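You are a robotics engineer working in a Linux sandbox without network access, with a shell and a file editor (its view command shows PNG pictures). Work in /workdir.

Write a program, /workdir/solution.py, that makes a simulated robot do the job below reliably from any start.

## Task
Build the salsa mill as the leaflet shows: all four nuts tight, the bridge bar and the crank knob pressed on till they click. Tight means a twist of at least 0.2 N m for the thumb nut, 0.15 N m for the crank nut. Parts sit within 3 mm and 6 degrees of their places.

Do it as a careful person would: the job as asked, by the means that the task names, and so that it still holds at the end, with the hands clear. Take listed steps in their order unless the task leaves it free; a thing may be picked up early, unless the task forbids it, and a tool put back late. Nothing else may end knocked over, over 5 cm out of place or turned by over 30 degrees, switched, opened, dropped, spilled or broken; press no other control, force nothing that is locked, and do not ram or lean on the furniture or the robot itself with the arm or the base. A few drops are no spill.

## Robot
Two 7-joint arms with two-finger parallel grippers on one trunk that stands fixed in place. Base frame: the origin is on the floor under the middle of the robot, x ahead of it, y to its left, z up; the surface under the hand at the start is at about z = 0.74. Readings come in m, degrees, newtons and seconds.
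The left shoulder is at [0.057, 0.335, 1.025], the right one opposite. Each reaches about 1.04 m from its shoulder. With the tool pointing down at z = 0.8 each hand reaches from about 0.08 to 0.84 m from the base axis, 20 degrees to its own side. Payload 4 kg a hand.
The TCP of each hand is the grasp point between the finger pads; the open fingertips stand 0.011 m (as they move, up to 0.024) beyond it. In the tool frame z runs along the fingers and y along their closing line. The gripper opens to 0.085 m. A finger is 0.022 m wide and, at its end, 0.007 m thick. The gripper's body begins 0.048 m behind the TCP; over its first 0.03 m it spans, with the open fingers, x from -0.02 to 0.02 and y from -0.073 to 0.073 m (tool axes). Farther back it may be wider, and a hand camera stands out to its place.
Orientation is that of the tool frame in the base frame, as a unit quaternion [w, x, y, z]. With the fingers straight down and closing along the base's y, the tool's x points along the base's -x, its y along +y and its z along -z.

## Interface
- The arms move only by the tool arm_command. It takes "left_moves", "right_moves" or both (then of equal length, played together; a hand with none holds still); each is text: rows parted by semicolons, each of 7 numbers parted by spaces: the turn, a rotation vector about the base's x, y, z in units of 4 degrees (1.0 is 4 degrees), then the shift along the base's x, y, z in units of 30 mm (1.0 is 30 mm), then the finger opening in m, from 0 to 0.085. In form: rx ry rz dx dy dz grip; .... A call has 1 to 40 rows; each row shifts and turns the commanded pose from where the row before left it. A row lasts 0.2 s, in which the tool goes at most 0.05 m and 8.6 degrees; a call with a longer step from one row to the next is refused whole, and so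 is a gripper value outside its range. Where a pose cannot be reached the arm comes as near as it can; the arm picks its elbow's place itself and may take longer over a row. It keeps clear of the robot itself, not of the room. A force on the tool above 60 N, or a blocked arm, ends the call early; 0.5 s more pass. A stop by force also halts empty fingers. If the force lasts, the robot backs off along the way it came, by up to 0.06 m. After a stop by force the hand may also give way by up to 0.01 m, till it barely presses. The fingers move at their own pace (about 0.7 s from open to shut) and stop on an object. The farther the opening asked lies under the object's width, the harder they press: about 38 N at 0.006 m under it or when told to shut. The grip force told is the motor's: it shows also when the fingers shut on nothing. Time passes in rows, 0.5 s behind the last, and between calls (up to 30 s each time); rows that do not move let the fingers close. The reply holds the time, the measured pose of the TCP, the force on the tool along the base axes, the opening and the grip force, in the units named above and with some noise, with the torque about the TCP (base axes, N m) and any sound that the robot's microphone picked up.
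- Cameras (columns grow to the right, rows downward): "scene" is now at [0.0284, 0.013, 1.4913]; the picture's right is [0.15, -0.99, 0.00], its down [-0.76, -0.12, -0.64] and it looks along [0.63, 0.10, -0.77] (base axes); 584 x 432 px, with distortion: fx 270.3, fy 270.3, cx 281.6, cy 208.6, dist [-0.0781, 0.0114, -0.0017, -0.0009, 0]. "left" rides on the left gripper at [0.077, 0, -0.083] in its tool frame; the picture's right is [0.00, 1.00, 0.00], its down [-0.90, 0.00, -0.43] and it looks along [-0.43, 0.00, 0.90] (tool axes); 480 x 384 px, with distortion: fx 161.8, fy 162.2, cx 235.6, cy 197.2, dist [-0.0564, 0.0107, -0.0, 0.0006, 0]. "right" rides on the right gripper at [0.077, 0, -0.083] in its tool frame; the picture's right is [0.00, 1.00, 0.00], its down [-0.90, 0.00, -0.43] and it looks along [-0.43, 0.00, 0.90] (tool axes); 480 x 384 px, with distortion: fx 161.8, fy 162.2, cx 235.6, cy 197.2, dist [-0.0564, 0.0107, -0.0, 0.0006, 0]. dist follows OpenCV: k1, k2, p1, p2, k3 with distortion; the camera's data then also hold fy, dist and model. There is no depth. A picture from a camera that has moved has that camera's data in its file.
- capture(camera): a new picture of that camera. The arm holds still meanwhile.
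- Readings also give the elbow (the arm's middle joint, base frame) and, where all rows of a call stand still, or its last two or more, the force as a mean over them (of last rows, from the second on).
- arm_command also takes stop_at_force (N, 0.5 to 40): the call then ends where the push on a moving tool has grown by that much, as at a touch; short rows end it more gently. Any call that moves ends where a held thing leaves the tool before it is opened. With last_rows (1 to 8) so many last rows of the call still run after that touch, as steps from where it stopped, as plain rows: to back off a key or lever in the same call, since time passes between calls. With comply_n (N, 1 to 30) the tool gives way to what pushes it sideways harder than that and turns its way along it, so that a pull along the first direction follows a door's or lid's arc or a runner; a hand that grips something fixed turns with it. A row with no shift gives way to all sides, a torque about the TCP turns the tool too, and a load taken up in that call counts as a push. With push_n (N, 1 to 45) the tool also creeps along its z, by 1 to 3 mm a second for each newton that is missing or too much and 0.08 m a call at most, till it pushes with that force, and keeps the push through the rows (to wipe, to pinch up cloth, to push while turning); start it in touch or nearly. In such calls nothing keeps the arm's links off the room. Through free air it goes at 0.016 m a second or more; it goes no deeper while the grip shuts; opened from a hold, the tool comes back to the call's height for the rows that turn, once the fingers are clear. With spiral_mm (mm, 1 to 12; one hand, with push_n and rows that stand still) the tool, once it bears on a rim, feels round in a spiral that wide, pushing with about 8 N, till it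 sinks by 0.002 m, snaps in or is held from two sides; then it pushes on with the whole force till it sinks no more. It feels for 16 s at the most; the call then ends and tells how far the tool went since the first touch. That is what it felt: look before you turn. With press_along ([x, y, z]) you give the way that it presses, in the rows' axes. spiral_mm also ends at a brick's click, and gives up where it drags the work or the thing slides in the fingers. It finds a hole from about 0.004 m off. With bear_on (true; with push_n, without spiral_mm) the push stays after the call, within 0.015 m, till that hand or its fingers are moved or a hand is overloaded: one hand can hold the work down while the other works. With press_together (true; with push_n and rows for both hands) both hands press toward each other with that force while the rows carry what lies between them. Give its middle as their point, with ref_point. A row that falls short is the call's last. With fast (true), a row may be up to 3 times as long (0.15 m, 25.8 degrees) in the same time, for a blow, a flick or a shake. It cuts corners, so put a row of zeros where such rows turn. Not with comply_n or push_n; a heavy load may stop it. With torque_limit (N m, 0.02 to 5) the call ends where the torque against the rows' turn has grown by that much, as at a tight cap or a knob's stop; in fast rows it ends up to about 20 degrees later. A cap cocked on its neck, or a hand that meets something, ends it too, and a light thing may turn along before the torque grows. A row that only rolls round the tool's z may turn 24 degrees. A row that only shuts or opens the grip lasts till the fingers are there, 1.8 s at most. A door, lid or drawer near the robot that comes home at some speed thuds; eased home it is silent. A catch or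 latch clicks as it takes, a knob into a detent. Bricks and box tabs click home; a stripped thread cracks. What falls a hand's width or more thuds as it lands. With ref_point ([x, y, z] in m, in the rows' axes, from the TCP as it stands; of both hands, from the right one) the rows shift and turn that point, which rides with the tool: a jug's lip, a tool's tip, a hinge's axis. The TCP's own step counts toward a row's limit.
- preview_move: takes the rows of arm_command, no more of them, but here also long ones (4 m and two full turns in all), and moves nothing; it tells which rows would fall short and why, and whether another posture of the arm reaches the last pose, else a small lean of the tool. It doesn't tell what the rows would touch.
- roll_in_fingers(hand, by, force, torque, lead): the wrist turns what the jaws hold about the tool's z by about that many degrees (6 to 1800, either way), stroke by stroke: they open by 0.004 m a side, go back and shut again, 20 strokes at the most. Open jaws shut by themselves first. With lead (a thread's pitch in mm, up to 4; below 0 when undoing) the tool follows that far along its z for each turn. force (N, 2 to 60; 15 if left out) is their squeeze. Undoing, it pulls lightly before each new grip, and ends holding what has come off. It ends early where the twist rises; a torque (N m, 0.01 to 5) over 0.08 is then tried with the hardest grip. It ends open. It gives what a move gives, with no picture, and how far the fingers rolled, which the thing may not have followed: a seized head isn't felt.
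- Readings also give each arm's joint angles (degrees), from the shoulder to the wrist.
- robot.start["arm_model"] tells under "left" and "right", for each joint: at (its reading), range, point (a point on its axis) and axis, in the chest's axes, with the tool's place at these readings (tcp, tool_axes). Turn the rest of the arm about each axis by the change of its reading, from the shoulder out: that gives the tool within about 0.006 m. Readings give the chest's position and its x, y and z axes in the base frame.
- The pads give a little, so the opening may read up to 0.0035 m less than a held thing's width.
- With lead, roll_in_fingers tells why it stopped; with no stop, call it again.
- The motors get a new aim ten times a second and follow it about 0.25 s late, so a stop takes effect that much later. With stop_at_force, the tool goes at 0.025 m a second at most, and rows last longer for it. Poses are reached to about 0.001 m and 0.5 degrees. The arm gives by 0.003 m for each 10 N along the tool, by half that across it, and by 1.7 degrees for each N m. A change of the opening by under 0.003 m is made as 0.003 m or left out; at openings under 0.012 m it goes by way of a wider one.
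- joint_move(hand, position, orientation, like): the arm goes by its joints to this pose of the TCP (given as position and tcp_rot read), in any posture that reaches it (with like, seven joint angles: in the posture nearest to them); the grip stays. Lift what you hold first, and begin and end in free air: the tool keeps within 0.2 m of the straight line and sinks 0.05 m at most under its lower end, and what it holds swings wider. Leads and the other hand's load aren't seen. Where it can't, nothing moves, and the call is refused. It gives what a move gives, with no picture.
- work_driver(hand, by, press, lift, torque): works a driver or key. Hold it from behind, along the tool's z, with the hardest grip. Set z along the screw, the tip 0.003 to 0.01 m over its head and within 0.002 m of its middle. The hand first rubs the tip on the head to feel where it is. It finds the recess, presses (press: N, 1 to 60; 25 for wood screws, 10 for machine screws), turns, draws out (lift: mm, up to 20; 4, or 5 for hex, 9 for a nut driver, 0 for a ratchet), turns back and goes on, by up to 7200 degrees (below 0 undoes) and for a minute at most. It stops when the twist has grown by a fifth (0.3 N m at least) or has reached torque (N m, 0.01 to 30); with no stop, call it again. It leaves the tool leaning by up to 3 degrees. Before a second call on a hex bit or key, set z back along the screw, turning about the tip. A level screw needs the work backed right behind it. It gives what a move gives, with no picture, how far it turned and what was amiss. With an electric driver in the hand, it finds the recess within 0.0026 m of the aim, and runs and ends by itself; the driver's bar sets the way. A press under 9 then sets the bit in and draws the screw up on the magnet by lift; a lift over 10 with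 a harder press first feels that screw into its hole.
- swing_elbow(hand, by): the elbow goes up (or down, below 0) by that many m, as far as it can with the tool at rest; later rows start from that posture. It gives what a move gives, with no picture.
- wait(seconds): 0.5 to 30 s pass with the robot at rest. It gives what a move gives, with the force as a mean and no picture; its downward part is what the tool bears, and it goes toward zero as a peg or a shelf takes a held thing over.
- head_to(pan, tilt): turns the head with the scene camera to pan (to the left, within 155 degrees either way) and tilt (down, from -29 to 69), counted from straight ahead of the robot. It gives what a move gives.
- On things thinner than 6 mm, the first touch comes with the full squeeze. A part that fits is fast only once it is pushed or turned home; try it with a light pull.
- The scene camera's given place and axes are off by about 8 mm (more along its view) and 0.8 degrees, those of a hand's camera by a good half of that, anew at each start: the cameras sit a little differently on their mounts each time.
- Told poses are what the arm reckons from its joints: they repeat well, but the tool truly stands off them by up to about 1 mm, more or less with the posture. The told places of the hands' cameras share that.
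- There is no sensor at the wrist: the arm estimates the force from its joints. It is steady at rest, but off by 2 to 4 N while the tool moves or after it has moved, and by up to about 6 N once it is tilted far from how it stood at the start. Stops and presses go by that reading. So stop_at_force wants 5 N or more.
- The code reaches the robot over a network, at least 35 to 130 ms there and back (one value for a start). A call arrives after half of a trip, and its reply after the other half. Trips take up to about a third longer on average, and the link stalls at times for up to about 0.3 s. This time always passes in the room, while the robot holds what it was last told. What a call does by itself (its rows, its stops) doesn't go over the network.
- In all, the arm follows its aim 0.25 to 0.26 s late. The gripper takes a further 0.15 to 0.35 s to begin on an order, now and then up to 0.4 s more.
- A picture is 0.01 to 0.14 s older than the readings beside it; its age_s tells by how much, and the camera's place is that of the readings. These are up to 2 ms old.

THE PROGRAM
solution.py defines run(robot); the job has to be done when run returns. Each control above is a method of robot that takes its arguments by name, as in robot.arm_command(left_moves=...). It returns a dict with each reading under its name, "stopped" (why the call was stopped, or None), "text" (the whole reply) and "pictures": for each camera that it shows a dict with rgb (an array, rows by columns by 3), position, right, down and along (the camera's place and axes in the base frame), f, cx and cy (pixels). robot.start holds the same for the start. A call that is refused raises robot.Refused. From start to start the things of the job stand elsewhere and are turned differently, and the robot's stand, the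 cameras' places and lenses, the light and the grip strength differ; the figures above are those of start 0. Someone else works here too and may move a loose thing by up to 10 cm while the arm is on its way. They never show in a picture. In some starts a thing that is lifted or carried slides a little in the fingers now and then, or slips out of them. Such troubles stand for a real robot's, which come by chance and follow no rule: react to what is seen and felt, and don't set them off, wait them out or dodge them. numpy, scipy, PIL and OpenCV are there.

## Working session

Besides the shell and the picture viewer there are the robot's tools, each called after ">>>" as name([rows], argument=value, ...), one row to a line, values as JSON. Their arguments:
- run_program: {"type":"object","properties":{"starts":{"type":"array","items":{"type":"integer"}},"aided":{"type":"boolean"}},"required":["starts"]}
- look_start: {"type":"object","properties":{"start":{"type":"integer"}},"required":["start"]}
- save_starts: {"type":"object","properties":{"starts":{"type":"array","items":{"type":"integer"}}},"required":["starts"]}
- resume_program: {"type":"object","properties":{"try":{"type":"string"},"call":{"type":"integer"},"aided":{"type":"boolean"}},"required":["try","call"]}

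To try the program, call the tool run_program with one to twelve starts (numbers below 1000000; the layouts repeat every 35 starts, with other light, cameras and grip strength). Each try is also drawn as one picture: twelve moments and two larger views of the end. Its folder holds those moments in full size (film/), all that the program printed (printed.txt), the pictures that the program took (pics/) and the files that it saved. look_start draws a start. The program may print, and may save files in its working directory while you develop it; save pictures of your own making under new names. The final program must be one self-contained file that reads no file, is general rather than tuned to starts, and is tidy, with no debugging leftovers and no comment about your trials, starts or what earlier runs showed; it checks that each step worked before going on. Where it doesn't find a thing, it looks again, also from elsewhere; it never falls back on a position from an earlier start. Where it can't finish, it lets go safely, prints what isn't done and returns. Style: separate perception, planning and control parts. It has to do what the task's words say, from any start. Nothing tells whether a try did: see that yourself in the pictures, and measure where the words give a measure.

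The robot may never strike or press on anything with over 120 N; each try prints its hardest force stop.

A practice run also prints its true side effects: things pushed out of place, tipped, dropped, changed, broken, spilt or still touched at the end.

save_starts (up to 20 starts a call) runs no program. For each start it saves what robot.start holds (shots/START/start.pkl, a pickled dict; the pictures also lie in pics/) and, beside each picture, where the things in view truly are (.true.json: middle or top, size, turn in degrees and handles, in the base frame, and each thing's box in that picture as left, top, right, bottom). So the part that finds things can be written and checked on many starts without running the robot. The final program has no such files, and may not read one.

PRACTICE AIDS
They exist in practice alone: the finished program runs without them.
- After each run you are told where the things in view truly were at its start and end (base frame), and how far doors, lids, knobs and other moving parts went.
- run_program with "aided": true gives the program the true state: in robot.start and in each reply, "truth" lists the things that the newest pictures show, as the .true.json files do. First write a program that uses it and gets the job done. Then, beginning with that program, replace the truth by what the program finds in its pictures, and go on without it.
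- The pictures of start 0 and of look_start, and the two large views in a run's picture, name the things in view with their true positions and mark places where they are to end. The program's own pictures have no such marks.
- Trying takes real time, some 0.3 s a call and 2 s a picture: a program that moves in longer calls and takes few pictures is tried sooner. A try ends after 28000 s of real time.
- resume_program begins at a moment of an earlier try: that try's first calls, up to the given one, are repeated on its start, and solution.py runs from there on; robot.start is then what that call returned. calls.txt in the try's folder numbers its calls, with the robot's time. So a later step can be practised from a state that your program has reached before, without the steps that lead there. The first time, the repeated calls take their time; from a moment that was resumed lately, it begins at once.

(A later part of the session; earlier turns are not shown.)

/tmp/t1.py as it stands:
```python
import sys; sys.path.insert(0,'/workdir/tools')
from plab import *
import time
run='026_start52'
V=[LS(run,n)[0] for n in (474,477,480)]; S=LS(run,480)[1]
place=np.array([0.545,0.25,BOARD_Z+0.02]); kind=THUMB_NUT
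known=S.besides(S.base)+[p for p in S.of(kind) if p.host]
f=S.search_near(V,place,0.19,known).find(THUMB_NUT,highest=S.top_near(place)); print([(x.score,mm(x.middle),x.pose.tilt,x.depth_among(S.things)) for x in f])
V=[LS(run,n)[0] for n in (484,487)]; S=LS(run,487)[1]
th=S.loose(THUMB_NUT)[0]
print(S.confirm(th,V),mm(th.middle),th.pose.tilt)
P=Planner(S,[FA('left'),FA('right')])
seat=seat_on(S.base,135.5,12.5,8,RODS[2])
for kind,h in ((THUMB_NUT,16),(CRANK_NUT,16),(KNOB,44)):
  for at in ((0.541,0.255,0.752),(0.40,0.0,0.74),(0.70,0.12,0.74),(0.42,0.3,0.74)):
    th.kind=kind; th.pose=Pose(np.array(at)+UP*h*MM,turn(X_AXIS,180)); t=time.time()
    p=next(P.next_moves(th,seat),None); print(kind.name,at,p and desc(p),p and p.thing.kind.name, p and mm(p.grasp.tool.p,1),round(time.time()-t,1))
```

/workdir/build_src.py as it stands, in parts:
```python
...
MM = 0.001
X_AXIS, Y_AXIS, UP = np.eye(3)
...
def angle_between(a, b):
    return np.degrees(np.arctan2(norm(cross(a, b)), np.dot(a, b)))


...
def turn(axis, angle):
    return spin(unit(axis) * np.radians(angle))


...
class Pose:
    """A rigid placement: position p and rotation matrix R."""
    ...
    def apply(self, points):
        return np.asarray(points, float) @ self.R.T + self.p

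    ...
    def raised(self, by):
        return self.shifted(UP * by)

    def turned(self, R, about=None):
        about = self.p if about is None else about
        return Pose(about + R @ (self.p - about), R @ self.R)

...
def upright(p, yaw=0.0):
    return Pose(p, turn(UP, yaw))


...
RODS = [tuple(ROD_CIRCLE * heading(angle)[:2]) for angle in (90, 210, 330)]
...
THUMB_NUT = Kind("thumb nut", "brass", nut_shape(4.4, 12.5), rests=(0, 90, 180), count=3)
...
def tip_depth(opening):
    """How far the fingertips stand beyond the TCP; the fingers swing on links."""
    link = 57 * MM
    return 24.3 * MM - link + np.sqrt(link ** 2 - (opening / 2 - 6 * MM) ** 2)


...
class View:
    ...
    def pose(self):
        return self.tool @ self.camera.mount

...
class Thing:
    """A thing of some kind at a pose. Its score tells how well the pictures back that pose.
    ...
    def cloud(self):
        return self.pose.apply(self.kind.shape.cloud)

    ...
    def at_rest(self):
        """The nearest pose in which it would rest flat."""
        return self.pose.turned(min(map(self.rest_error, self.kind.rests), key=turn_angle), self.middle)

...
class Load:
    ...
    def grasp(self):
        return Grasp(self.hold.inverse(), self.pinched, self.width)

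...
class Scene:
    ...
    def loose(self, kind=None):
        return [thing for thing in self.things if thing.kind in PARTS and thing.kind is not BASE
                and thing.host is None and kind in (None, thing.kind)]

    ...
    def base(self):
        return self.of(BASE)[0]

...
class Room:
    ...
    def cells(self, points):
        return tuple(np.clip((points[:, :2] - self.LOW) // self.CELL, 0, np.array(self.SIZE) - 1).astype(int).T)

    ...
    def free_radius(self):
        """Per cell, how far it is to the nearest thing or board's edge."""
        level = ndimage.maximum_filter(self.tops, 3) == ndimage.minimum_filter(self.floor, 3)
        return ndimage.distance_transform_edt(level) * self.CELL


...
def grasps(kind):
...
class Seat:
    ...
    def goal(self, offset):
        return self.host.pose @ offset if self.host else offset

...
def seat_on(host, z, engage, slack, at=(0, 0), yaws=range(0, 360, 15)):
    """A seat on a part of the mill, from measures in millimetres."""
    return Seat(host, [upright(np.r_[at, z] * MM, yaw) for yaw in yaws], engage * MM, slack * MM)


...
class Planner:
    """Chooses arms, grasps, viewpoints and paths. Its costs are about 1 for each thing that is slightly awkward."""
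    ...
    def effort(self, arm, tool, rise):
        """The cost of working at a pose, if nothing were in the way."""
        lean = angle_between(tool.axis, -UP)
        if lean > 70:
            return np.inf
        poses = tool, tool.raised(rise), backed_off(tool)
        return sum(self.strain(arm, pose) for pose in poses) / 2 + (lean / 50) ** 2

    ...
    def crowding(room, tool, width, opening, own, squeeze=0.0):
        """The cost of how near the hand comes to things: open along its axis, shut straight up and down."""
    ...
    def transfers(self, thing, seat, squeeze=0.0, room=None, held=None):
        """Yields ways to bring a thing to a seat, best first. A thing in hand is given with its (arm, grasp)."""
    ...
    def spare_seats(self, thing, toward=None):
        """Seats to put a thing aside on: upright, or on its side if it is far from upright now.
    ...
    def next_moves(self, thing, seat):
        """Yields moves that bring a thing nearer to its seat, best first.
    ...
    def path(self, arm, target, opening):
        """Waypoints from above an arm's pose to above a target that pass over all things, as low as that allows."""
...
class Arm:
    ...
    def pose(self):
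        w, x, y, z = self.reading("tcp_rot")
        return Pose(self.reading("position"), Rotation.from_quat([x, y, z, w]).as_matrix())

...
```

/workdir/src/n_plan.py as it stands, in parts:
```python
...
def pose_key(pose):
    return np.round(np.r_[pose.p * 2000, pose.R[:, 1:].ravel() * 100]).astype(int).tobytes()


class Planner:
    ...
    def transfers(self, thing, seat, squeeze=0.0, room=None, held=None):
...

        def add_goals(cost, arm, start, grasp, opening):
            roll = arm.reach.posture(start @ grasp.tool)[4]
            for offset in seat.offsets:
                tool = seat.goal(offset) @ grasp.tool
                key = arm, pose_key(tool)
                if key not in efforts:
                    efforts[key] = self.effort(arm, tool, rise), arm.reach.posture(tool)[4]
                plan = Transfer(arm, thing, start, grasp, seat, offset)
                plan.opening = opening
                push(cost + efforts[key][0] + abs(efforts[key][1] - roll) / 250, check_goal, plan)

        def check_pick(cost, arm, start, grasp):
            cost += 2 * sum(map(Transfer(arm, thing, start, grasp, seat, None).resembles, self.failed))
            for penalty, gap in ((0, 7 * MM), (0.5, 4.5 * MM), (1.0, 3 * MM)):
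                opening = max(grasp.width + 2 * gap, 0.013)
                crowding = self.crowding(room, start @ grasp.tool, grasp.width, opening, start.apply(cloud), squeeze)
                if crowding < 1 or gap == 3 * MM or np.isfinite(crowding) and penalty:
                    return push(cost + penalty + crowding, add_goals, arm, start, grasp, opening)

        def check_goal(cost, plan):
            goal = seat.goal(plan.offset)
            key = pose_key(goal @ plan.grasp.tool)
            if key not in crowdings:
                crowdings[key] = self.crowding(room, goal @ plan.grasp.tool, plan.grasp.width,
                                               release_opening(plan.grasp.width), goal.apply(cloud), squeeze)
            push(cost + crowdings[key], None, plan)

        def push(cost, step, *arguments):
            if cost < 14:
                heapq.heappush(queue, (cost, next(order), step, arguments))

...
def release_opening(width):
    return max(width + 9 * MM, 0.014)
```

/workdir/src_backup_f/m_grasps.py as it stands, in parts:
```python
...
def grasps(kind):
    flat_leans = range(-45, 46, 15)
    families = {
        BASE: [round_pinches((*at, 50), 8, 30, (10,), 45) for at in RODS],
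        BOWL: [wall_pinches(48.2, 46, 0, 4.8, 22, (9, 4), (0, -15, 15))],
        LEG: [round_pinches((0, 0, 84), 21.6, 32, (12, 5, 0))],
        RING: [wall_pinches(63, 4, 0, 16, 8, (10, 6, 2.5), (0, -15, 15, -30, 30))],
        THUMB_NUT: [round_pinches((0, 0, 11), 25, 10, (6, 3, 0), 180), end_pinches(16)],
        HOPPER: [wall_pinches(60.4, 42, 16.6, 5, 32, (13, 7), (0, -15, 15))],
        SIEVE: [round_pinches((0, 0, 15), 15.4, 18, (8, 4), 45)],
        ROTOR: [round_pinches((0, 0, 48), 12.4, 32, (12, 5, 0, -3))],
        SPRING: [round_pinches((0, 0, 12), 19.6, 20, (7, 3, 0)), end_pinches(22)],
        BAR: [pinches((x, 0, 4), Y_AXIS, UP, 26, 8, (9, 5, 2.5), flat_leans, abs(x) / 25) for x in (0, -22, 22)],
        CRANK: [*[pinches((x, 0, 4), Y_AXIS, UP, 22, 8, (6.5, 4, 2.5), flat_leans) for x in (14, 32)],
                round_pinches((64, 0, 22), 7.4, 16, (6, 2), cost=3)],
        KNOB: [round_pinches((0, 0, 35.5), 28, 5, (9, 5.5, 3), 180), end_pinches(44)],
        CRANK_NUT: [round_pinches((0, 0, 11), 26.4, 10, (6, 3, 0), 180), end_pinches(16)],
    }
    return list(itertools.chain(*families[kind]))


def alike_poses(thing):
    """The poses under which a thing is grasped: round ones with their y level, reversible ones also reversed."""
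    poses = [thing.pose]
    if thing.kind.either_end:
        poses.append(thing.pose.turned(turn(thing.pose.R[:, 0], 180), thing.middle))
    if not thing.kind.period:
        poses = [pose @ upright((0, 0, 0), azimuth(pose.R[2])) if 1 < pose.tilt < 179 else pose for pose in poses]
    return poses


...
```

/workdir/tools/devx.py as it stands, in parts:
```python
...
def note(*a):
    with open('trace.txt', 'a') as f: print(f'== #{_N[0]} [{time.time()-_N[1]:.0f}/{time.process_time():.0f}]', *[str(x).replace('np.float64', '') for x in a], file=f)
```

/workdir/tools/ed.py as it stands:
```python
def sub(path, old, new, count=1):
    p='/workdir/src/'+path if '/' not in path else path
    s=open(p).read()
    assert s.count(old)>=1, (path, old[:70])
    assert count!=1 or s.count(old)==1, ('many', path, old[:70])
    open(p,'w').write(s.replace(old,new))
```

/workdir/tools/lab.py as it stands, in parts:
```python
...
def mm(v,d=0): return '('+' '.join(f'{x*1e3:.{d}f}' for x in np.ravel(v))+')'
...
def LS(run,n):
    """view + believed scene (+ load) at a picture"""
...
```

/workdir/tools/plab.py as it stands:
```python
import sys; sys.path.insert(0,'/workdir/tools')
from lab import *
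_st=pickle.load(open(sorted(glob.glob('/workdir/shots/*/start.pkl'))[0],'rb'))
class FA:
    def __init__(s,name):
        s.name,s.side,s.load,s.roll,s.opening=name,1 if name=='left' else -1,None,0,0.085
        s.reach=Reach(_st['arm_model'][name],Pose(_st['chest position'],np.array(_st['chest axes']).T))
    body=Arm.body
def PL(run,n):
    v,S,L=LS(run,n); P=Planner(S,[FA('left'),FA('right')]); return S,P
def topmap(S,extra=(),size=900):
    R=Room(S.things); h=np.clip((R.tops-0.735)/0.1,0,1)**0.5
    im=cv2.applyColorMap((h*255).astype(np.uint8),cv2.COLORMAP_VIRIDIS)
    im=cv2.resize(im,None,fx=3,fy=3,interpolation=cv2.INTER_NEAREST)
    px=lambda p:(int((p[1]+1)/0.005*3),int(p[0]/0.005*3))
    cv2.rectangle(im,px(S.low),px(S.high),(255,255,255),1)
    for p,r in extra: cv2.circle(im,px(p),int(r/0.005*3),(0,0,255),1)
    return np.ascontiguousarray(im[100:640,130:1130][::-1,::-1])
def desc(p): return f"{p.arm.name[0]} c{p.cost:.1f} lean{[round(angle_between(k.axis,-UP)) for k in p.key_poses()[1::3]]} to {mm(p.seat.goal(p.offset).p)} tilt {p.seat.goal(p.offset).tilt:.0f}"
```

```bash
cd /workdir; cat > /tmp/t2.py <<'E'
import sys; sys.path.insert(0,'/workdir/tools')
from plab import *
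import time
run='026_start52'
S=LS(run,487)[1]
th=S.loose(THUMB_NUT)[0]
P=Planner(S,[FA('left'),FA('right')]); arm=P.arms[0]
th.pose=Pose(np.array((0.541,0.255,0.752))+UP*16*MM,turn(X_AXIS,180))
room=P.room(th); cloud=th.kind.shape.cloud
res={}
for g in grasps(THUMB_NUT):
    tool=th.pose@g.tool; lean=round(angle_between(tool.axis,-UP))
    if lean>50: continue
    depth=round(((g.tool.p+g.tool.axis*tip_depth(g.width))-g.pinched)@g.tool.axis*1e3)
    c=P.crowding(room,tool,g.width,g.width+0.014,th.cloud); e=P.effort(arm,tool,0.04)
    res.setdefault((lean,depth),[]).append((round(c+e+g.cost,1),round(c,1),round(e,1),g.cost))
for k in sorted(res): print(k,min(res[k]))
for sp in P.spare_seats(th,S.base.pose.p):
    print(len(sp.offsets),mm(sp.offsets[0].p),sp.offsets[0].tilt, mm(sp.offsets[0].apply(cloud)[:,2].min()))
    res={}
    for off in sp.offsets[:12]:
      for g in grasps(THUMB_NUT):
        l0=round(angle_between((th.pose@g.tool).axis,-UP))
        tool=off@g.tool; lean=round(angle_between(tool.axis,-UP))
        if l0>35 or lean>70: continue
        depth=round(((g.tool.p+g.tool.axis*tip_depth(g.width))-g.pinched)@g.tool.axis*1e3)
        e=P.effort(arm,tool,0.022)
        c=P.crowding(room,tool,g.width,g.width+0.009,off.apply(cloud)) if e<20 else np.inf
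        res.setdefault((l0,lean,depth),[]).append((round(c+e,1),round(c,1),round(e,1)))
    for k in sorted(res): print(k,min(res[k]))
E
OMP_NUM_THREADS=1 python3 /tmp/t2.py | sed 's/np.float64//g'; sed -n 1,81p src/k_reach.py
```

```text
(0, 3) ((1.4), (0.6), (0.0), (0.8333333333333334))
(0, 6) ((inf), inf, (0.0), (0.0))
(15, 3) ((inf), inf, (0.1), (0.7857142857142857))
(15, 6) ((inf), inf, (0.1), (0.0))
(30, 3) ((inf), inf, (0.4), (0.7857142857142857))
(30, 6) ((inf), inf, (0.4), (0.0))
(45, 3) ((inf), inf, (0.8), (0.7380952380952381))
(45, 6) ((inf), inf, (0.8), (0.0))
36 (538 298 752) 0.0 (752)
36 (545 298 768) 105.00000000000001 (752)
(15, 60, 3) ((3.5), (0.4), (3.1))
(15, 60, 6) ((6.9), (3.8), (3.1))
(15, 61, 3) ((inf), inf, (1.5))
(15, 61, 6) ((inf), inf, (1.5))
(15, 62, 3) ((inf), inf, (1.5))
(15, 62, 6) ((inf), inf, (1.5))
(15, 65, 3) ((inf), inf, (1.7))
(15, 65, 6) ((inf), inf, (1.7))
(15, 68, 3) ((inf), inf, (1.8))
(15, 68, 6) ((inf), inf, (1.8))
(30, 45, 3) ((1.0), (0.2), (0.8))
(30, 45, 6) ((2.7), (1.9), (0.8))
(30, 46, 3) ((inf), inf, (0.9))
(30, 46, 6) ((inf), inf, (0.9))
(30, 50, 3) ((inf), inf, (1.0))
(30, 50, 6) ((inf), inf, (1.0))
(30, 56, 3) ((inf), inf, (1.2))
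(30, 56, 6) ((inf), inf, (1.2))
(30, 62, 3) ((inf), inf, (1.5))
(30, 62, 6) ((inf), inf, (1.5))
(30, 70, 3) ((inf), inf, (1.9))
(30, 70, 6) ((inf), inf, (1.9))


# ======================================================================================
# Planning: reach and paths
# ======================================================================================

def lean_and_yaw(R):
    """Splits a tool rotation into a lean from straight down (a rotation vector) and a yaw."""
    lean = shortest_turn(-UP, R[:, 2])
    return rotvec_of(lean), azimuth((lean.T @ R @ TOOL_DOWN)[:, 0])


def tool_rotation(yaw, lean=(0, 0, 0)):
    return spin(lean) @ turn(UP, yaw) @ TOOL_DOWN


def lean_toward(direction, angle):
    """The lean that swings the fingers from straight down toward a level direction."""
    return unit(cross(-UP, direction)) * np.radians(angle)


def interpolate(start, end, count, extra_turns=0):
    """Poses from start (left out) to end, with lean and yaw changing evenly."""
    (lean_0, yaw_0), (lean_1, yaw_1) = lean_and_yaw(start.R), lean_and_yaw(end.R)
    yaw_change = wrap(yaw_1 - yaw_0) + 360 * extra_turns
    return [Pose(start.p + (end.p - start.p) * share,
                 tool_rotation(yaw_0 + yaw_change * share, lean_0 + (lean_1 - lean_0) * share))
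            for share in np.arange(1, count + 1) / count]


class Reach:
    """A shoulder-elbow-wrist model of one arm with its elbow up, to judge poses before asking the robot."""

    def __init__(self, model, chest):
        points = chest.apply(model["point"])
        self.shoulder = points[1]
        self.upper, self.fore = norm(points[3] - points[1]), norm(points[5] - points[3])
        self.hand = norm(chest.apply(model["tcp"]) - points[5])
        self.roll_sense = np.sign(np.dot(model["axis"][6], model["tool_axes"][2]))
        self.longest = self.upper + self.fore - 6 * MM
        self.shortest = np.sqrt(self.upper ** 2 + self.fore ** 2
                                + 2 * self.upper * self.fore * np.cos(np.radians(model["range"][3][1] - 4)))

    def posture(self, tool):
        """Span from shoulder to wrist, the elbow's place, and the wrist's twist, bend and roll."""
        wrist = tool.p - self.hand * tool.axis
        span = norm(wrist - self.shoulder)
        outward = (wrist - self.shoulder) / span
        along = min((self.upper ** 2 - self.fore ** 2 + span ** 2) / (2 * span), self.upper)
        elbow = (self.shoulder + outward * along
                 + unit(UP - outward * outward[2]) * np.sqrt(max(self.upper ** 2 - along ** 2, 0)))
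        forearm, hinge = unit(wrist - elbow), unit(cross(UP, outward))
        wrist_hinge = unit(cross(forearm, tool.axis))
        twist = np.degrees(np.arctan2(cross(hinge, wrist_hinge) @ forearm, hinge @ wrist_hinge))
        roll = np.degrees(np.arctan2(cross(-wrist_hinge, tool.R[:, 1]) @ tool.axis, -wrist_hinge @ tool.R[:, 1]))
        return span, elbow, twist, angle_between(forearm, tool.axis), roll

    def strain(self, tool):
        """0 for an easy pose, more near the arm's limits, inf beyond them."""
        span, _, twist, bend, roll = self.posture(tool)
        if not (self.shortest < span < self.longest and 10 < bend < 110 and abs(twist) < 125 and abs(roll) < 160):
            return np.inf
        excess = np.array([(span - self.longest + 0.035) / 0.025, (self.shortest + 0.04 - span) / 0.03,
                           (30 - bend) / 15, (bend - 95) / 15, (abs(twist) - 70) / 40, (abs(roll) - 125) / 25])
        return float((np.maximum(excess, 0) ** 2).sum())

    def route(self, start, roll, waypoints, step, turn_step):
        """Dense poses through the waypoints, turning the way round that keeps the last joint in its range."""
        poses = []
        for end in waypoints:
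            options = []
            for extra in (0, -1, 1) if turn_between(start, end) > 20 or norm(end.p - start.p) > 0.15 else (0,):
                samples = [start] + interpolate(start, end, 12, extra)
                rolls = roll + np.cumsum(wrap(np.diff([self.posture(pose)[4] for pose in samples])))
                swept = sum(turn_between(a, b) for a, b in zip(samples, samples[1:]))
                options.append((20 * max(abs(rolls[-1]) - 170, 0) + swept, swept, extra, rolls[-1]))
            _, swept, extra, roll = min(options)
            count = max(1, int(np.ceil(max(norm(end.p - start.p) / step, swept / turn_step))))
            poses += interpolate(start, end, count, extra)
            start = end
        return poses
```

```bash
cd /workdir; sed -i 's/10, (6, 3, 0), 180)/10, (6, 3, 0.5), 180)/' src/m_grasps.py; grep -n "0.5), 180" src/m_grasps.py | wc -l; sed -i 's/for kind,h in .*/for kind,h in ((THUMB_NUT,16),(CRANK_NUT,16)):/' /tmp/t1.py; cat >> /tmp/t1.py <<'E'
    if p:
        th.pose=Thing(kind,p.seat.goal(p.offset)).at_rest(); th.pose=th.pose.raised(p.seat.goal(p.offset).apply(kind.shape.cloud)[:,2].min()-th.cloud[:,2].min()); t=time.time()
        p=next(P.next_moves(th,seat),None); print('    then',p and desc(p),round(time.time()-t,1))
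E
OMP_NUM_THREADS=1 python3 /tmp/t1.py | tail -n +5
```

```text
2
thumb nut (0.541, 0.255, 0.752) l c17.2 lean[15, 60] to (568 300 768) tilt 105 thumb nut (6.1 -0.0 -11.6) 34.1
    then l c6.0 lean[0, 0] to (561 296 764) tilt 90 35.7
thumb nut (0.4, 0.0, 0.74) None None None 119.9
thumb nut (0.7, 0.12, 0.74) None None None 37.4
thumb nut (0.42, 0.3, 0.74) None None None 16.4
crank nut (0.541, 0.255, 0.752) l c17.2 lean[15, 60] to (568 305 769) tilt 105 crank nut (6.0 -0.0 -11.5) 32.2
    then l c5.8 lean[0, 0] to (561 302 765) tilt 90 35.6
crank nut (0.4, 0.0, 0.74) None None None 117.5
crank nut (0.7, 0.12, 0.74) None None None 35.5
crank nut (0.42, 0.3, 0.74) None None None 16.3
```

```bash
cd /workdir; cat > /tmp/t3.py <<'E'
import sys; sys.path.insert(0,'/workdir/tools')
from plab import *
import time
S=LS('026_start52',487)[1]
th=S.loose(THUMB_NUT)[0]
P=Planner(S,[FA('left'),FA('right')]); R=P.room(th)
fr=R.free_radius()
for at in ((0.4,0.0),(0.7,0.12),(0.42,0.3),(0.541,0.255),(0.40,0.2),(0.66,-0.05)):
    c=R.cells(np.array([[*at,0]])); print(at,mm(fr[c]),mm(R.floor[c]),mm(R.tops[c]))
cv2.imwrite('view/m.png',topmap(S,[(np.array(a),0.015) for a in ((0.4,0.0),(0.7,0.12),(0.42,0.3),(0.541,0.255))]))
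print(mm(S.low),mm(S.high))
E
OMP_NUM_THREADS=1 python3 /tmp/t3.py
```

```text
(0.4, 0.0) (36) (740) (740)
(0.7, 0.12) (57) (740) (740)
(0.42, 0.3) (15) (740) (740)
(0.541, 0.255) (5) (752) (752)
(0.4, 0.2) (58) (740) (740)
(0.66, -0.05) (5) (752) (752)
(388 -532 740) (1080 738 868)
```

View /workdir/view/m.png

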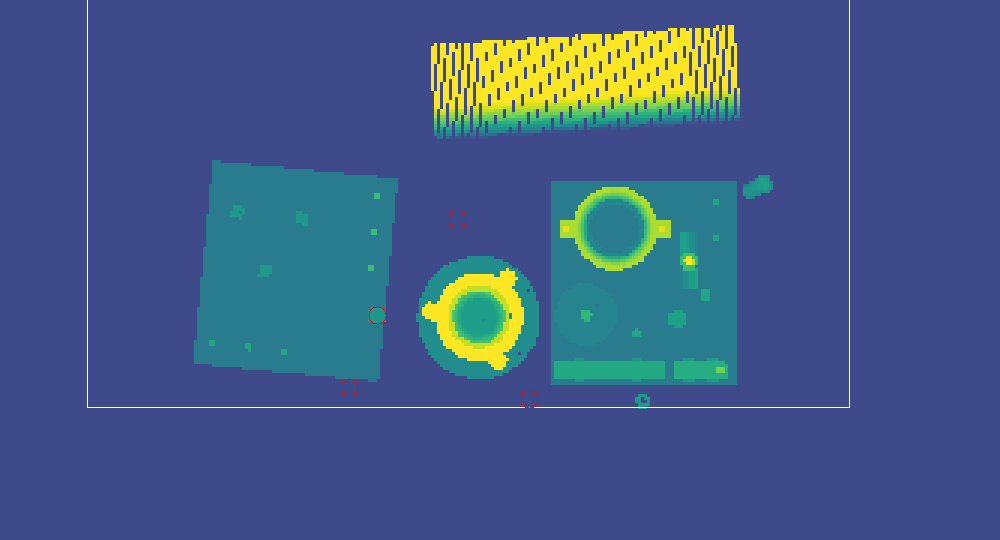

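```bash
cd /workdir; sed -i 's/th.pose=Pose(np.array((0.541,0.255,0.752))/th.pose=Pose(np.array(eval(sys.argv[1]))/; s/for off in sp.offsets\[:12\]/for off in sp.offsets/; s/if l0>35 or lean>70/if l0>16 or lean>60.5/; s/print(len(sp.offsets),mm(sp.offsets\[0\].p)/print(len(sp.offsets),[mm(o.p) for o in sp.offsets[::12]]/' /tmp/t2.py; for a in "(0.7,0.12,0.74)" "(0.42,0.2,0.74)"; do OMP_NUM_THREADS=1 python3 /tmp/t2.py $a | sed 's/np.float64//g' | grep -v "inf, "; done
```

```text
(0, 1) ((1.5), 0.0, (0.0), (1.5238095238095237))
(0, 3) ((1.9), (1.0), (0.0), (0.8333333333333334))
(15, 0) ((3.5), (1.8), (0.1), (1.5714285714285714))
36 ['(568 292 752)', '(668 178 740)', '(453 208 740)'] 0.0 (752)
36 ['(575 292 768)', '(675 178 756)', '(460 208 756)'] 105.00000000000001 (752)
(15, 60, 0) ((2.8), (0.2), (2.6))
(15, 60, 3) ((3.0), (0.4), (2.7))
(15, 60, 6) ((6.4), (3.8), (2.7))
(0, 1) ((1.6), (0.0), (0.0), (1.5238095238095237))
(0, 3) ((1.9), (1.0), (0.1), (0.8333333333333334))
(15, 0) ((3.5), (1.8), (0.1), (1.5714285714285714))
36 ['(453 208 740)', '(513 298 752)', '(568 213 740)'] 0.0 (740)
36 ['(460 208 756)', '(520 298 768)', '(575 213 756)'] 105.00000000000001 (740)
(15, 60, 0) ((3.4), (0.2), (3.2))
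(15, 60, 3) ((3.6), (0.4), (3.2))
(15, 60, 6) ((7.0), (3.8), (3.2))
```

```bash
cd /workdir; python3 - <<'E'
import sys; sys.path.insert(0,'tools')
from ed import sub
sub('m_grasps.py','''    """The poses under which a thing is grasped: round ones with their y level, reversible ones also reversed."""
    poses = [thing.pose]
    if thing.kind.either_end:
        poses.append(thing.pose.turned(turn(thing.pose.R[:, 0], 180), thing.middle))
''','''    """The poses under which a thing is grasped: round ones with their y level, reversible ones also reversed."""
    poses = [thing.pose]
    if thing.kind.either_end:
        poses.append(thing.pose.turned(turn(thing.pose.R[:, 0], 180), thing.middle))
    elif not thing.kind.period and thing.pose.tilt >= 179:  # on its head, it may be tipped over to any side
        poses = [thing.pose @ upright((0, 0, 0), yaw) for yaw in range(0, 360, 60)]
''')
E
sed -i 's/for at in ((0.541.*/for at in ((0.541,0.255,0.752),(0.40,0.0,0.74),(0.70,0.12,0.74),(0.42,0.2,0.74)):/; s/for kind,h in .*/for kind,h in ((THUMB_NUT,16),):/' /tmp/t1.py;  OMP_NUM_THREADS=1 python3 /tmp/t1.py | tail -n +5
```

```text
Still running in the background as job /tmp/bash_jobs.1000/64f9b4a70fed (pid 7036).
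```

```bash
cat /tmp/bash_jobs.1000/64f9b4a70fed/stdout; kill -- -$(cat /tmp/bash_jobs.1000/64f9b4a70fed/pid); uptime; cd /workdir; cat > /tmp/t4.py <<'E'
import sys; sys.path.insert(0,'/workdir/tools')
from plab import *
import time
S=LS('026_start52',487)[1]
th=S.loose(THUMB_NUT)[0]
P=Planner(S,[FA('left'),FA('right')])
seat=seat_on(S.base,135.5,12.5,8,RODS[2])
th.pose=Pose(np.array(eval(sys.argv[1]))+UP*16*MM,turn(X_AXIS,180))
room=P.room(th)
t=time.time(); print('direct',next(P.transfers(th,seat),None),time.time()-t,flush=True)
for sp in P.spare_seats(th,S.base.pose.p):
    t=time.time(); g=P.transfers(th,sp,0,room); p=next(g,None); print(p and desc(p),time.time()-t,flush=True)
    t=time.time(); print(len(list(itertools.islice(g,200))),time.time()-t,flush=True)
E
OMP_NUM_THREADS=1 timeout 400 python3 /tmp/t4.py "(0.7,0.12,0.74)"
```

```text
 21:11:20 up 19:42,  0 users,  load average: 1.00, 0.99, 0.86
direct None 43.727506160736084
None 41.22790455818176
0 1.5020370483398438e-05
l c7.1 lean[15, 60] to (568 300 768) tilt 105 39.62169623374939
5 0.6571199893951416
```

```bash
cd /workdir; python3 - <<'E'
import sys; sys.path.insert(0,'tools')
from ed import sub
sub('n_plan.py','''        def add_goals(cost, arm, start, grasp, opening):''','''        def crowding_at(pose, grasp, opening):
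            key = pose_key(pose @ grasp.tool), opening
            if key not in crowdings:
                crowdings[key] = self.crowding(room, pose @ grasp.tool, grasp.width, opening, pose.apply(cloud), squeeze)
            return crowdings[key]

        def add_goals(cost, arm, start, grasp, opening):''')
sub('n_plan.py','''                crowding = self.crowding(room, start @ grasp.tool, grasp.width, opening, start.apply(cloud), squeeze)
''','''                crowding = crowding_at(start, grasp, opening)
''')
sub('n_plan.py','''            goal = seat.goal(plan.offset)
            key = pose_key(goal @ plan.grasp.tool)
            if key not in crowdings:
                crowdings[key] = self.crowding(room, goal @ plan.grasp.tool, plan.grasp.width,
                                               release_opening(plan.grasp.width), goal.apply(cloud), squeeze)
            push(cost + crowdings[key], None, plan)
''','''            push(cost + crowding_at(seat.goal(plan.offset), plan.grasp, release_opening(plan.grasp.width)), None, plan)
''')
E
OMP_NUM_THREADS=1 timeout 200 python3 /tmp/t4.py "(0.7,0.12,0.74)"; OMP_NUM_THREADS=1 timeout 350 python3 -u /tmp/t1.py | tail -n +5
```

```text
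direct None 6.764485597610474
None 6.248550653457642
0 1.1682510375976562e-05
l c7.1 lean[15, 60] to (568 300 768) tilt 105 7.729023456573486
5 0.6425607204437256
thumb nut (0.541, 0.255, 0.752) l c17.2 lean[15, 60] to (568 300 768) tilt 105 thumb nut (6.1 -0.0 -11.6) 29.8
    then l c6.0 lean[0, 0] to (561 296 764) tilt 90 30.0
thumb nut (0.4, 0.0, 0.74) l c15.2 lean[15, 60] to (446 204 756) tilt 105 thumb nut (6.1 -0.0 -11.6) 40.1
    then l c3.8 lean[45, 45] to (602 38 875) tilt 0 4.8
thumb nut (0.7, 0.12, 0.74) l c16.3 lean[15, 60] to (692 85 756) tilt 105 thumb nut (6.1 -0.0 -11.6) 29.9
    then r c3.5 lean[30, 60] to (602 38 875) tilt 0 3.7
thumb nut (0.42, 0.2, 0.74) l c13.8 lean[15, 60] to (516 304 768) tilt 105 thumb nut (6.1 -0.0 -11.6) 29.4
    then l c2.9 lean[30, 60] to (602 38 875) tilt 0 2.8
```

```bash
cd /workdir; tools/mk.sh; awk 'length>120{print FILENAME": "FNR": "length}' solution.py; python3 - <<'E'
import ast,re,collections
s=open('solution.py').read(); t=ast.parse(s)
names=collections.Counter(re.findall(r'\w+',s))
for n in ast.walk(t):
    if isinstance(n,(ast.FunctionDef,ast.ClassDef)) and names[n.name]<2: print('unused def',n.name)
    if isinstance(n,ast.Assign):
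        for x in ast.walk(n.targets[0]):
            if isinstance(x,ast.Name) and names[x.id]<2: print('unused',x.id)
            if isinstance(x,ast.Attribute) and names[x.attr]<2: print('unused attr',x.attr)
    if isinstance(n,(ast.Import,ast.ImportFrom)):
        for a in n.names:
            if names[(a.asname or a.name)]<2: print('unused import',a.name)
    if isinstance(n,ast.FunctionDef):
        seg=ast.get_source_segment(s,n); c=collections.Counter(re.findall(r'\w+',seg))
        for a in n.args.args:
            if c[a.arg]<2 and a.arg!='self': print('unused arg',n.name,a.arg)
        for x in ast.walk(n):
            if isinstance(x,ast.Name) and isinstance(x.ctx,ast.Store) and c[x.id]<2 and x.id!='_': print('unused local',n.name,x.id)
E
cat src/a_geometry.py src/d_view.py
```

```text
built
solution.py: 713: 124
solution.py: 767: 126
solution.py: 819: 125
solution.py: 822: 121
solution.py: 947: 121
solution.py: 1274: 123
solution.py: 1444: 121
solution.py: 1497: 122
solution.py: 1507: 121
solution.py: 1724: 121
solution.py: 1779: 122
solution.py: 1942: 121
solution.py: 2171: 123
solution.py: 2437: 121
unused local top_view outline
unused def __matmul__
unused arg silhouettes eye
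unused arg silhouettes step
unused def corners
unused def at_height
"""Builds the salsa mill shown on the leaflet with two arms and their hand cameras.

The file has five parts: geometry, the shapes of the things, perception, planning and
control, followed by the steps of the job. Lengths are in metres and angles in degrees,
except in the tables of shapes, which are in millimetres.
"""
import collections
import contextlib
import functools
import heapq
import itertools

import cv2
import numpy as np
from scipy import ndimage
from scipy.optimize import least_squares
from scipy.spatial import cKDTree
from scipy.spatial.transform import Rotation

# ======================================================================================
# Geometry
# ======================================================================================

MM = 0.001
X_AXIS, Y_AXIS, UP = np.eye(3)
TOOL_DOWN = np.diag([-1.0, 1.0, -1.0])


def norm(v, axis=None):
    return np.linalg.norm(v, axis=axis)


def unit(v):
    v = np.asarray(v, float)
    return v / np.maximum(np.linalg.norm(v, axis=-1, keepdims=True), 1e-12)


def wrap(angle, period=360.0):
    return (angle + period / 2) % period - period / 2


def heading(angle):
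    return np.array([np.cos(np.radians(angle)), np.sin(np.radians(angle)), 0.0])


def azimuth(v):
    return np.degrees(np.arctan2(v[1], v[0]))


def cross(a, b):
    """The cross product of two single vectors."""
    return np.array([a[1] * b[2] - a[2] * b[1], a[2] * b[0] - a[0] * b[2], a[0] * b[1] - a[1] * b[0]])


def angle_between(a, b):
    return np.degrees(np.arctan2(norm(cross(a, b)), np.dot(a, b)))


def spin(rotvec):
    """Rotation matrix of a rotation vector in radians."""
    return cv2.Rodrigues(np.asarray(rotvec, float))[0]


def rotvec_of(R):
    return Rotation.from_matrix(R).as_rotvec()


def turn_angle(R):
    return np.degrees(np.arccos(np.clip((np.trace(R) - 1) / 2, -1, 1)))


def turn(axis, angle):
    return spin(unit(axis) * np.radians(angle))


def shortest_turn(a, b):
    """The least rotation that takes direction a to direction b."""
    axis = cross(a, b)
    if norm(axis) < 1e-9:
        axis = cross(a, X_AXIS if abs(a[0]) < 0.9 else Y_AXIS)
    return turn(axis, angle_between(a, b))


class Pose:
    """A rigid placement: position p and rotation matrix R."""

    def __init__(self, p=(0, 0, 0), R=None):
        self.p = np.array(p, float)
        self.R = np.eye(3) if R is None else np.array(R, float)

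    def __matmul__(self, other):
        return Pose(self.p + self.R @ other.p, self.R @ other.R)

    def inverse(self):
        return Pose(-self.R.T @ self.p, self.R.T)

    def apply(self, points):
        return np.asarray(points, float) @ self.R.T + self.p

    def local(self, points):
        return (np.asarray(points, float) - self.p) @ self.R

    def shifted(self, by):
        return Pose(self.p + by, self.R)

    def raised(self, by):
        return self.shifted(UP * by)

    def turned(self, R, about=None):
        about = self.p if about is None else about
        return Pose(about + R @ (self.p - about), R @ self.R)

    @property
    def axis(self):
        return self.R[:, 2]

    @property
    def tilt(self):
        return angle_between(self.axis, UP)

    @property
    def yaw(self):
        return azimuth((shortest_turn(self.axis, UP) @ self.R)[:, 0])


def upright(p, yaw=0.0):
    return Pose(p, turn(UP, yaw))


def turn_between(a, b):
    """The angle by which two poses differ."""
    return turn_angle(a.R @ b.R.T)


# ======================================================================================
# Perception: pictures
# ======================================================================================

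NOMINAL_MOUNT = Pose([0.077, 0, -0.083], turn(Y_AXIS, -25.5) @ turn(UP, 90))


class Camera:
    """What is learnt about a hand camera: where it sits on its tool, and how it shows the table's grey."""

    def __init__(self):
        self.mount, self.grey = NOMINAL_MOUNT, np.zeros(3, np.float32)


class View:
    """One picture of a hand camera. It is placed from the TCP reading, in the frame that the arm moves in."""

    def __init__(self, picture, camera, tcp, opening):
        self.rgb, self.camera, self.opening = np.ascontiguousarray(picture["rgb"]), camera, opening
        axes = Rotation.from_matrix(np.array([picture["right"], picture["down"], picture["along"]]).T).as_matrix()
        self.tool = Pose(tcp, axes @ NOMINAL_MOUNT.R.T)
        self.matrix = np.array([[picture["f"], 0, picture["cx"]],
                                [0, picture.get("fy", picture["f"]), picture["cy"]], [0, 0, 1.0]])
        self.distortion = np.array(picture.get("dist", np.zeros(5)), float)

    @property
    def pose(self):
        return self.tool @ self.camera.mount

    def channels(self):
        """Brightness and two colour differences, for finding edges."""
        mixing = np.array([[0.25, 0.5, 0.25], [0.9, -0.9, 0], [0.4, 0.4, -0.8]])
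        return cv2.transform(cv2.GaussianBlur(self.rgb.astype(np.float32), (0, 0), 0.5), mixing)

    def tones(self, colours):
        """Logarithmic brightness, redness and yellowness of an image, counted from the table's grey."""
        mixing = np.array([[1 / 3, 1 / 3, 1 / 3], [1, -1, 0], [0, 1, -1]])
        return cv2.transform(np.log(colours.astype(np.float32) + 6), mixing) - self.camera.grey

    def project(self, points):
        """Pixels of points; those behind the camera or far off its axis come out far outside."""
        local = self.pose.local(points).reshape(-1, 3)
        x, y = (local[:, :2] / np.maximum(local[:, 2:], 1e-3)).T
        r2 = x * x + y * y
        k1, k2, p1, p2, k3 = self.distortion
        gain = 1 + r2 * (k1 + r2 * (k2 + r2 * k3))
        u = (x * gain + 2 * p1 * x * y + p2 * (r2 + 2 * x * x)) * self.matrix[0, 0] + self.matrix[0, 2]
        v = (y * gain + p1 * (r2 + 2 * y * y) + 2 * p2 * x * y) * self.matrix[1, 1] + self.matrix[1, 2]
        return np.where(((local[:, 2] > 0.01) & (r2 < 5))[:, None], np.c_[u, v], -1000.0)

    def bearings(self, pixels):
        """Unit rays through pixels, in the camera's axes."""
        flat = cv2.undistortPointsIter(np.array(pixels, float).reshape(-1, 1, 2), self.matrix, self.distortion,
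                                       None, None, (cv2.TERM_CRITERIA_COUNT, 25, 0)).reshape(-1, 2)
        return unit(np.c_[flat, np.ones(len(flat))])

    def at_height(self, pixels, z):
        rays = self.bearings(pixels) @ self.pose.R.T
        return self.pose.p + rays * ((z - self.pose.p[2]) / np.minimum(rays[:, 2], -1e-3))[:, None]

    def free_range(self):
        """Per pixel, how far the camera sees before the hand is in the way; 0 along the picture's border."""
        rows, columns = self.rgb.shape[:2]
        grid = np.stack(np.meshgrid(np.arange(1, columns, 3), np.arange(1, rows, 3)), axis=-1)
        camera = self.tool.inverse() @ self.pose
        rays = self.bearings(grid) @ camera.R.T
        ranges = np.min([box.first_hit(camera.p, rays) for box in hand_boxes(self.opening)[:-1]], axis=0)
        ranges = np.minimum(ranges, 9).reshape(grid.shape[:2]).astype(np.float32)
        ranges = cv2.erode(cv2.resize(ranges, (columns, rows), interpolation=cv2.INTER_NEAREST), np.ones((3, 3)))
        return np.pad(ranges[5:-5, 5:-5], 5).astype(np.float16)

    def shows(self, points, others=()):
        """Which points lie in the picture, hidden neither by the hand nor by other (shape, pose) pairs."""
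        columns, rows = np.clip(self.project(points) + 0.5, 0, np.array(self.rgb.shape[1::-1]) - 1).astype(int).T
        seen = self.free_range[rows, columns] > 0.99 * norm(points - self.pose.p, axis=1)
        seen[seen] = unhidden(self.pose.p, points[seen], others)
        return seen


def sample(image, pixels):
    """Interpolates an image at an array of pixel positions (rows, columns, 2)."""
    return cv2.remap(image, pixels.astype(np.float32), None, cv2.INTER_CUBIC, borderMode=cv2.BORDER_REPLICATE)


class Edges:
    """The visible edges of a posed shape in some views, with the contrast steps found across each.

    For every edge point, `offsets` and `strengths` list the steps along its normal in the picture,
    and `motion` tells how many pixels it moves along that normal for a small shift and turn of the shape.
    """

    PEAKS = 5

    def __init__(self, shape, pose, views, reach, others=(), pivot=None):
        self.centre = pose.apply(shape.middle if pivot is None else pivot)
        found = [self.measure(shape, pose, view, reach, others) for view in views]
        found = [part for part in found if part is not None]
        self.count = sum(len(part[0]) for part in found)
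        if self.count:
            self.motion, self.offsets, self.strengths, self.outline = map(np.concatenate, zip(*found))

    def measure(self, shape, pose, view, reach, others):
        points, tangents, normals, outline = shape.edges(pose.local(view.pose.p))
        points, tangents, normals = pose.apply(points), tangents @ pose.R.T, normals @ pose.R.T
        pixels = view.project(points)
        slopes = np.stack([(view.project(points + step) - pixels) / 1e-4 for step in np.eye(3) * 1e-4], axis=2)
        along = np.einsum("nij,nj->ni", slopes, tangents)
        keep = view.shows(points, others) & (norm(along, axis=1) > 0.2 * norm(slopes, axis=(1, 2)))
        if not keep.any():
            return None
        points, normals, outline, pixels, slopes, along = (a[keep] for a in (points, normals, outline, pixels, slopes,
                                                                             unit(along)))
        across = along[:, ::-1] * [1, -1]
        per_shift = np.einsum("ni,nij->nj", across, slopes)
        outward = np.where((per_shift * normals).sum(1) < 0, -1.0, 1.0)[:, None]
        across, per_shift = across * outward, per_shift * outward
        steps = np.arange(-reach - 1.25, reach + 1.3, 0.5)
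        line = pixels[:, None] + steps[None, :, None] * across[:, None]
        profile = sum(sample(view.channels, line + side * along[:, None]) for side in (-1, 0, 1)) / 3
        slope = norm(profile[:, 3:] - profile[:, :-3], axis=2) / 1.5
        left, middle, right = slope[:, :-2], slope[:, 1:-1], slope[:, 2:]
        height = np.where((middle >= left) & (middle > right), middle, 0)
        place = steps[1:-4] + 0.75 + 0.25 * (left - right) / np.minimum(left - 2 * middle + right, -1e-6)
        best = np.argsort(-height, axis=1)[:, :self.PEAKS]
        height, place = np.take_along_axis(height, best, 1), np.take_along_axis(place, best, 1)
        faint = 1.5 + 0.04 * np.median(profile[..., 0], axis=1, keepdims=True)
        strength = height ** 2 / (height ** 2 + faint ** 2)
        motion = np.c_[per_shift, np.cross(points - self.centre, per_shift)]
        return motion, np.where(height > 0, place, 99), strength, outline

    def support(self, blur, change=np.zeros(6)):
        """Per edge point, how well a contrast step backs it after a small change of pose: 0 to 1."""
        miss = (self.offsets - (self.motion @ change)[:, None]) / blur
        return (self.strengths * np.exp(-0.5 * np.minimum(miss * miss, 50))).max(1)


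def best_change(motion, offsets, strengths, prior, so_far, blur):
    """The small change that best brings edges onto their contrast steps, under a Gaussian prior on all change."""
    change = np.zeros(len(prior))
    for width in [blur] * 3 + [blur * 0.8] * 3:
        miss = offsets - (motion @ change)[:, None]
        weights = strengths * np.exp(-0.5 * np.minimum((miss / width) ** 2, 50))
        weights /= weights.sum(1, keepdims=True) + 0.25
        scale = 0.25 / width ** 2
        information = (motion * weights.sum(1)[:, None]).T @ motion * scale + prior
        change = np.linalg.solve(information, motion.T @ (weights * offsets).sum(1) * scale - prior @ so_far)
    return change


def moved_by(pose, centre, change):
    return pose.turned(spin(change[3:6]), centre).shifted(change[:3])


def looseness(xy, z, tilt, yaw, R=np.eye(3)):
    """The information matrix of a prior with these spreads, in the axes R; xy and tilt may be pairs."""
    spread = np.r_[np.broadcast_to(xy, 2), z, np.radians(np.broadcast_to(tilt, 2)), np.radians(yaw)]
    axes = np.kron(np.eye(2), R)
    return axes @ np.diag(1 / spread ** 2) @ axes.T


def refine(shape, pose, views, prior, others=(), blurs=(2.0, 1.0, 0.6), pivot=None):
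    """Draws a pose onto the edges in the views; returns it with the share of its edges that are backed.

    The prior bounds the shift of the pivot, a point of the shape, and the turn about it.
    """
    start, pivot = pose, shape.middle if pivot is None else pivot
    for blur in blurs:
        edges = Edges(shape, pose, views, 2.5 * blur + 1, others, pivot)
        if edges.count < 12:
            return start, 0.0
        so_far = np.r_[edges.centre - start.apply(pivot), rotvec_of(pose.R @ start.R.T)]
        change = best_change(edges.motion, edges.offsets, edges.strengths, prior, so_far, blur)
        pose = moved_by(pose, edges.centre, change)
    return pose, float(np.average(edges.support(0.7, change), weights=1 + edges.outline))
```

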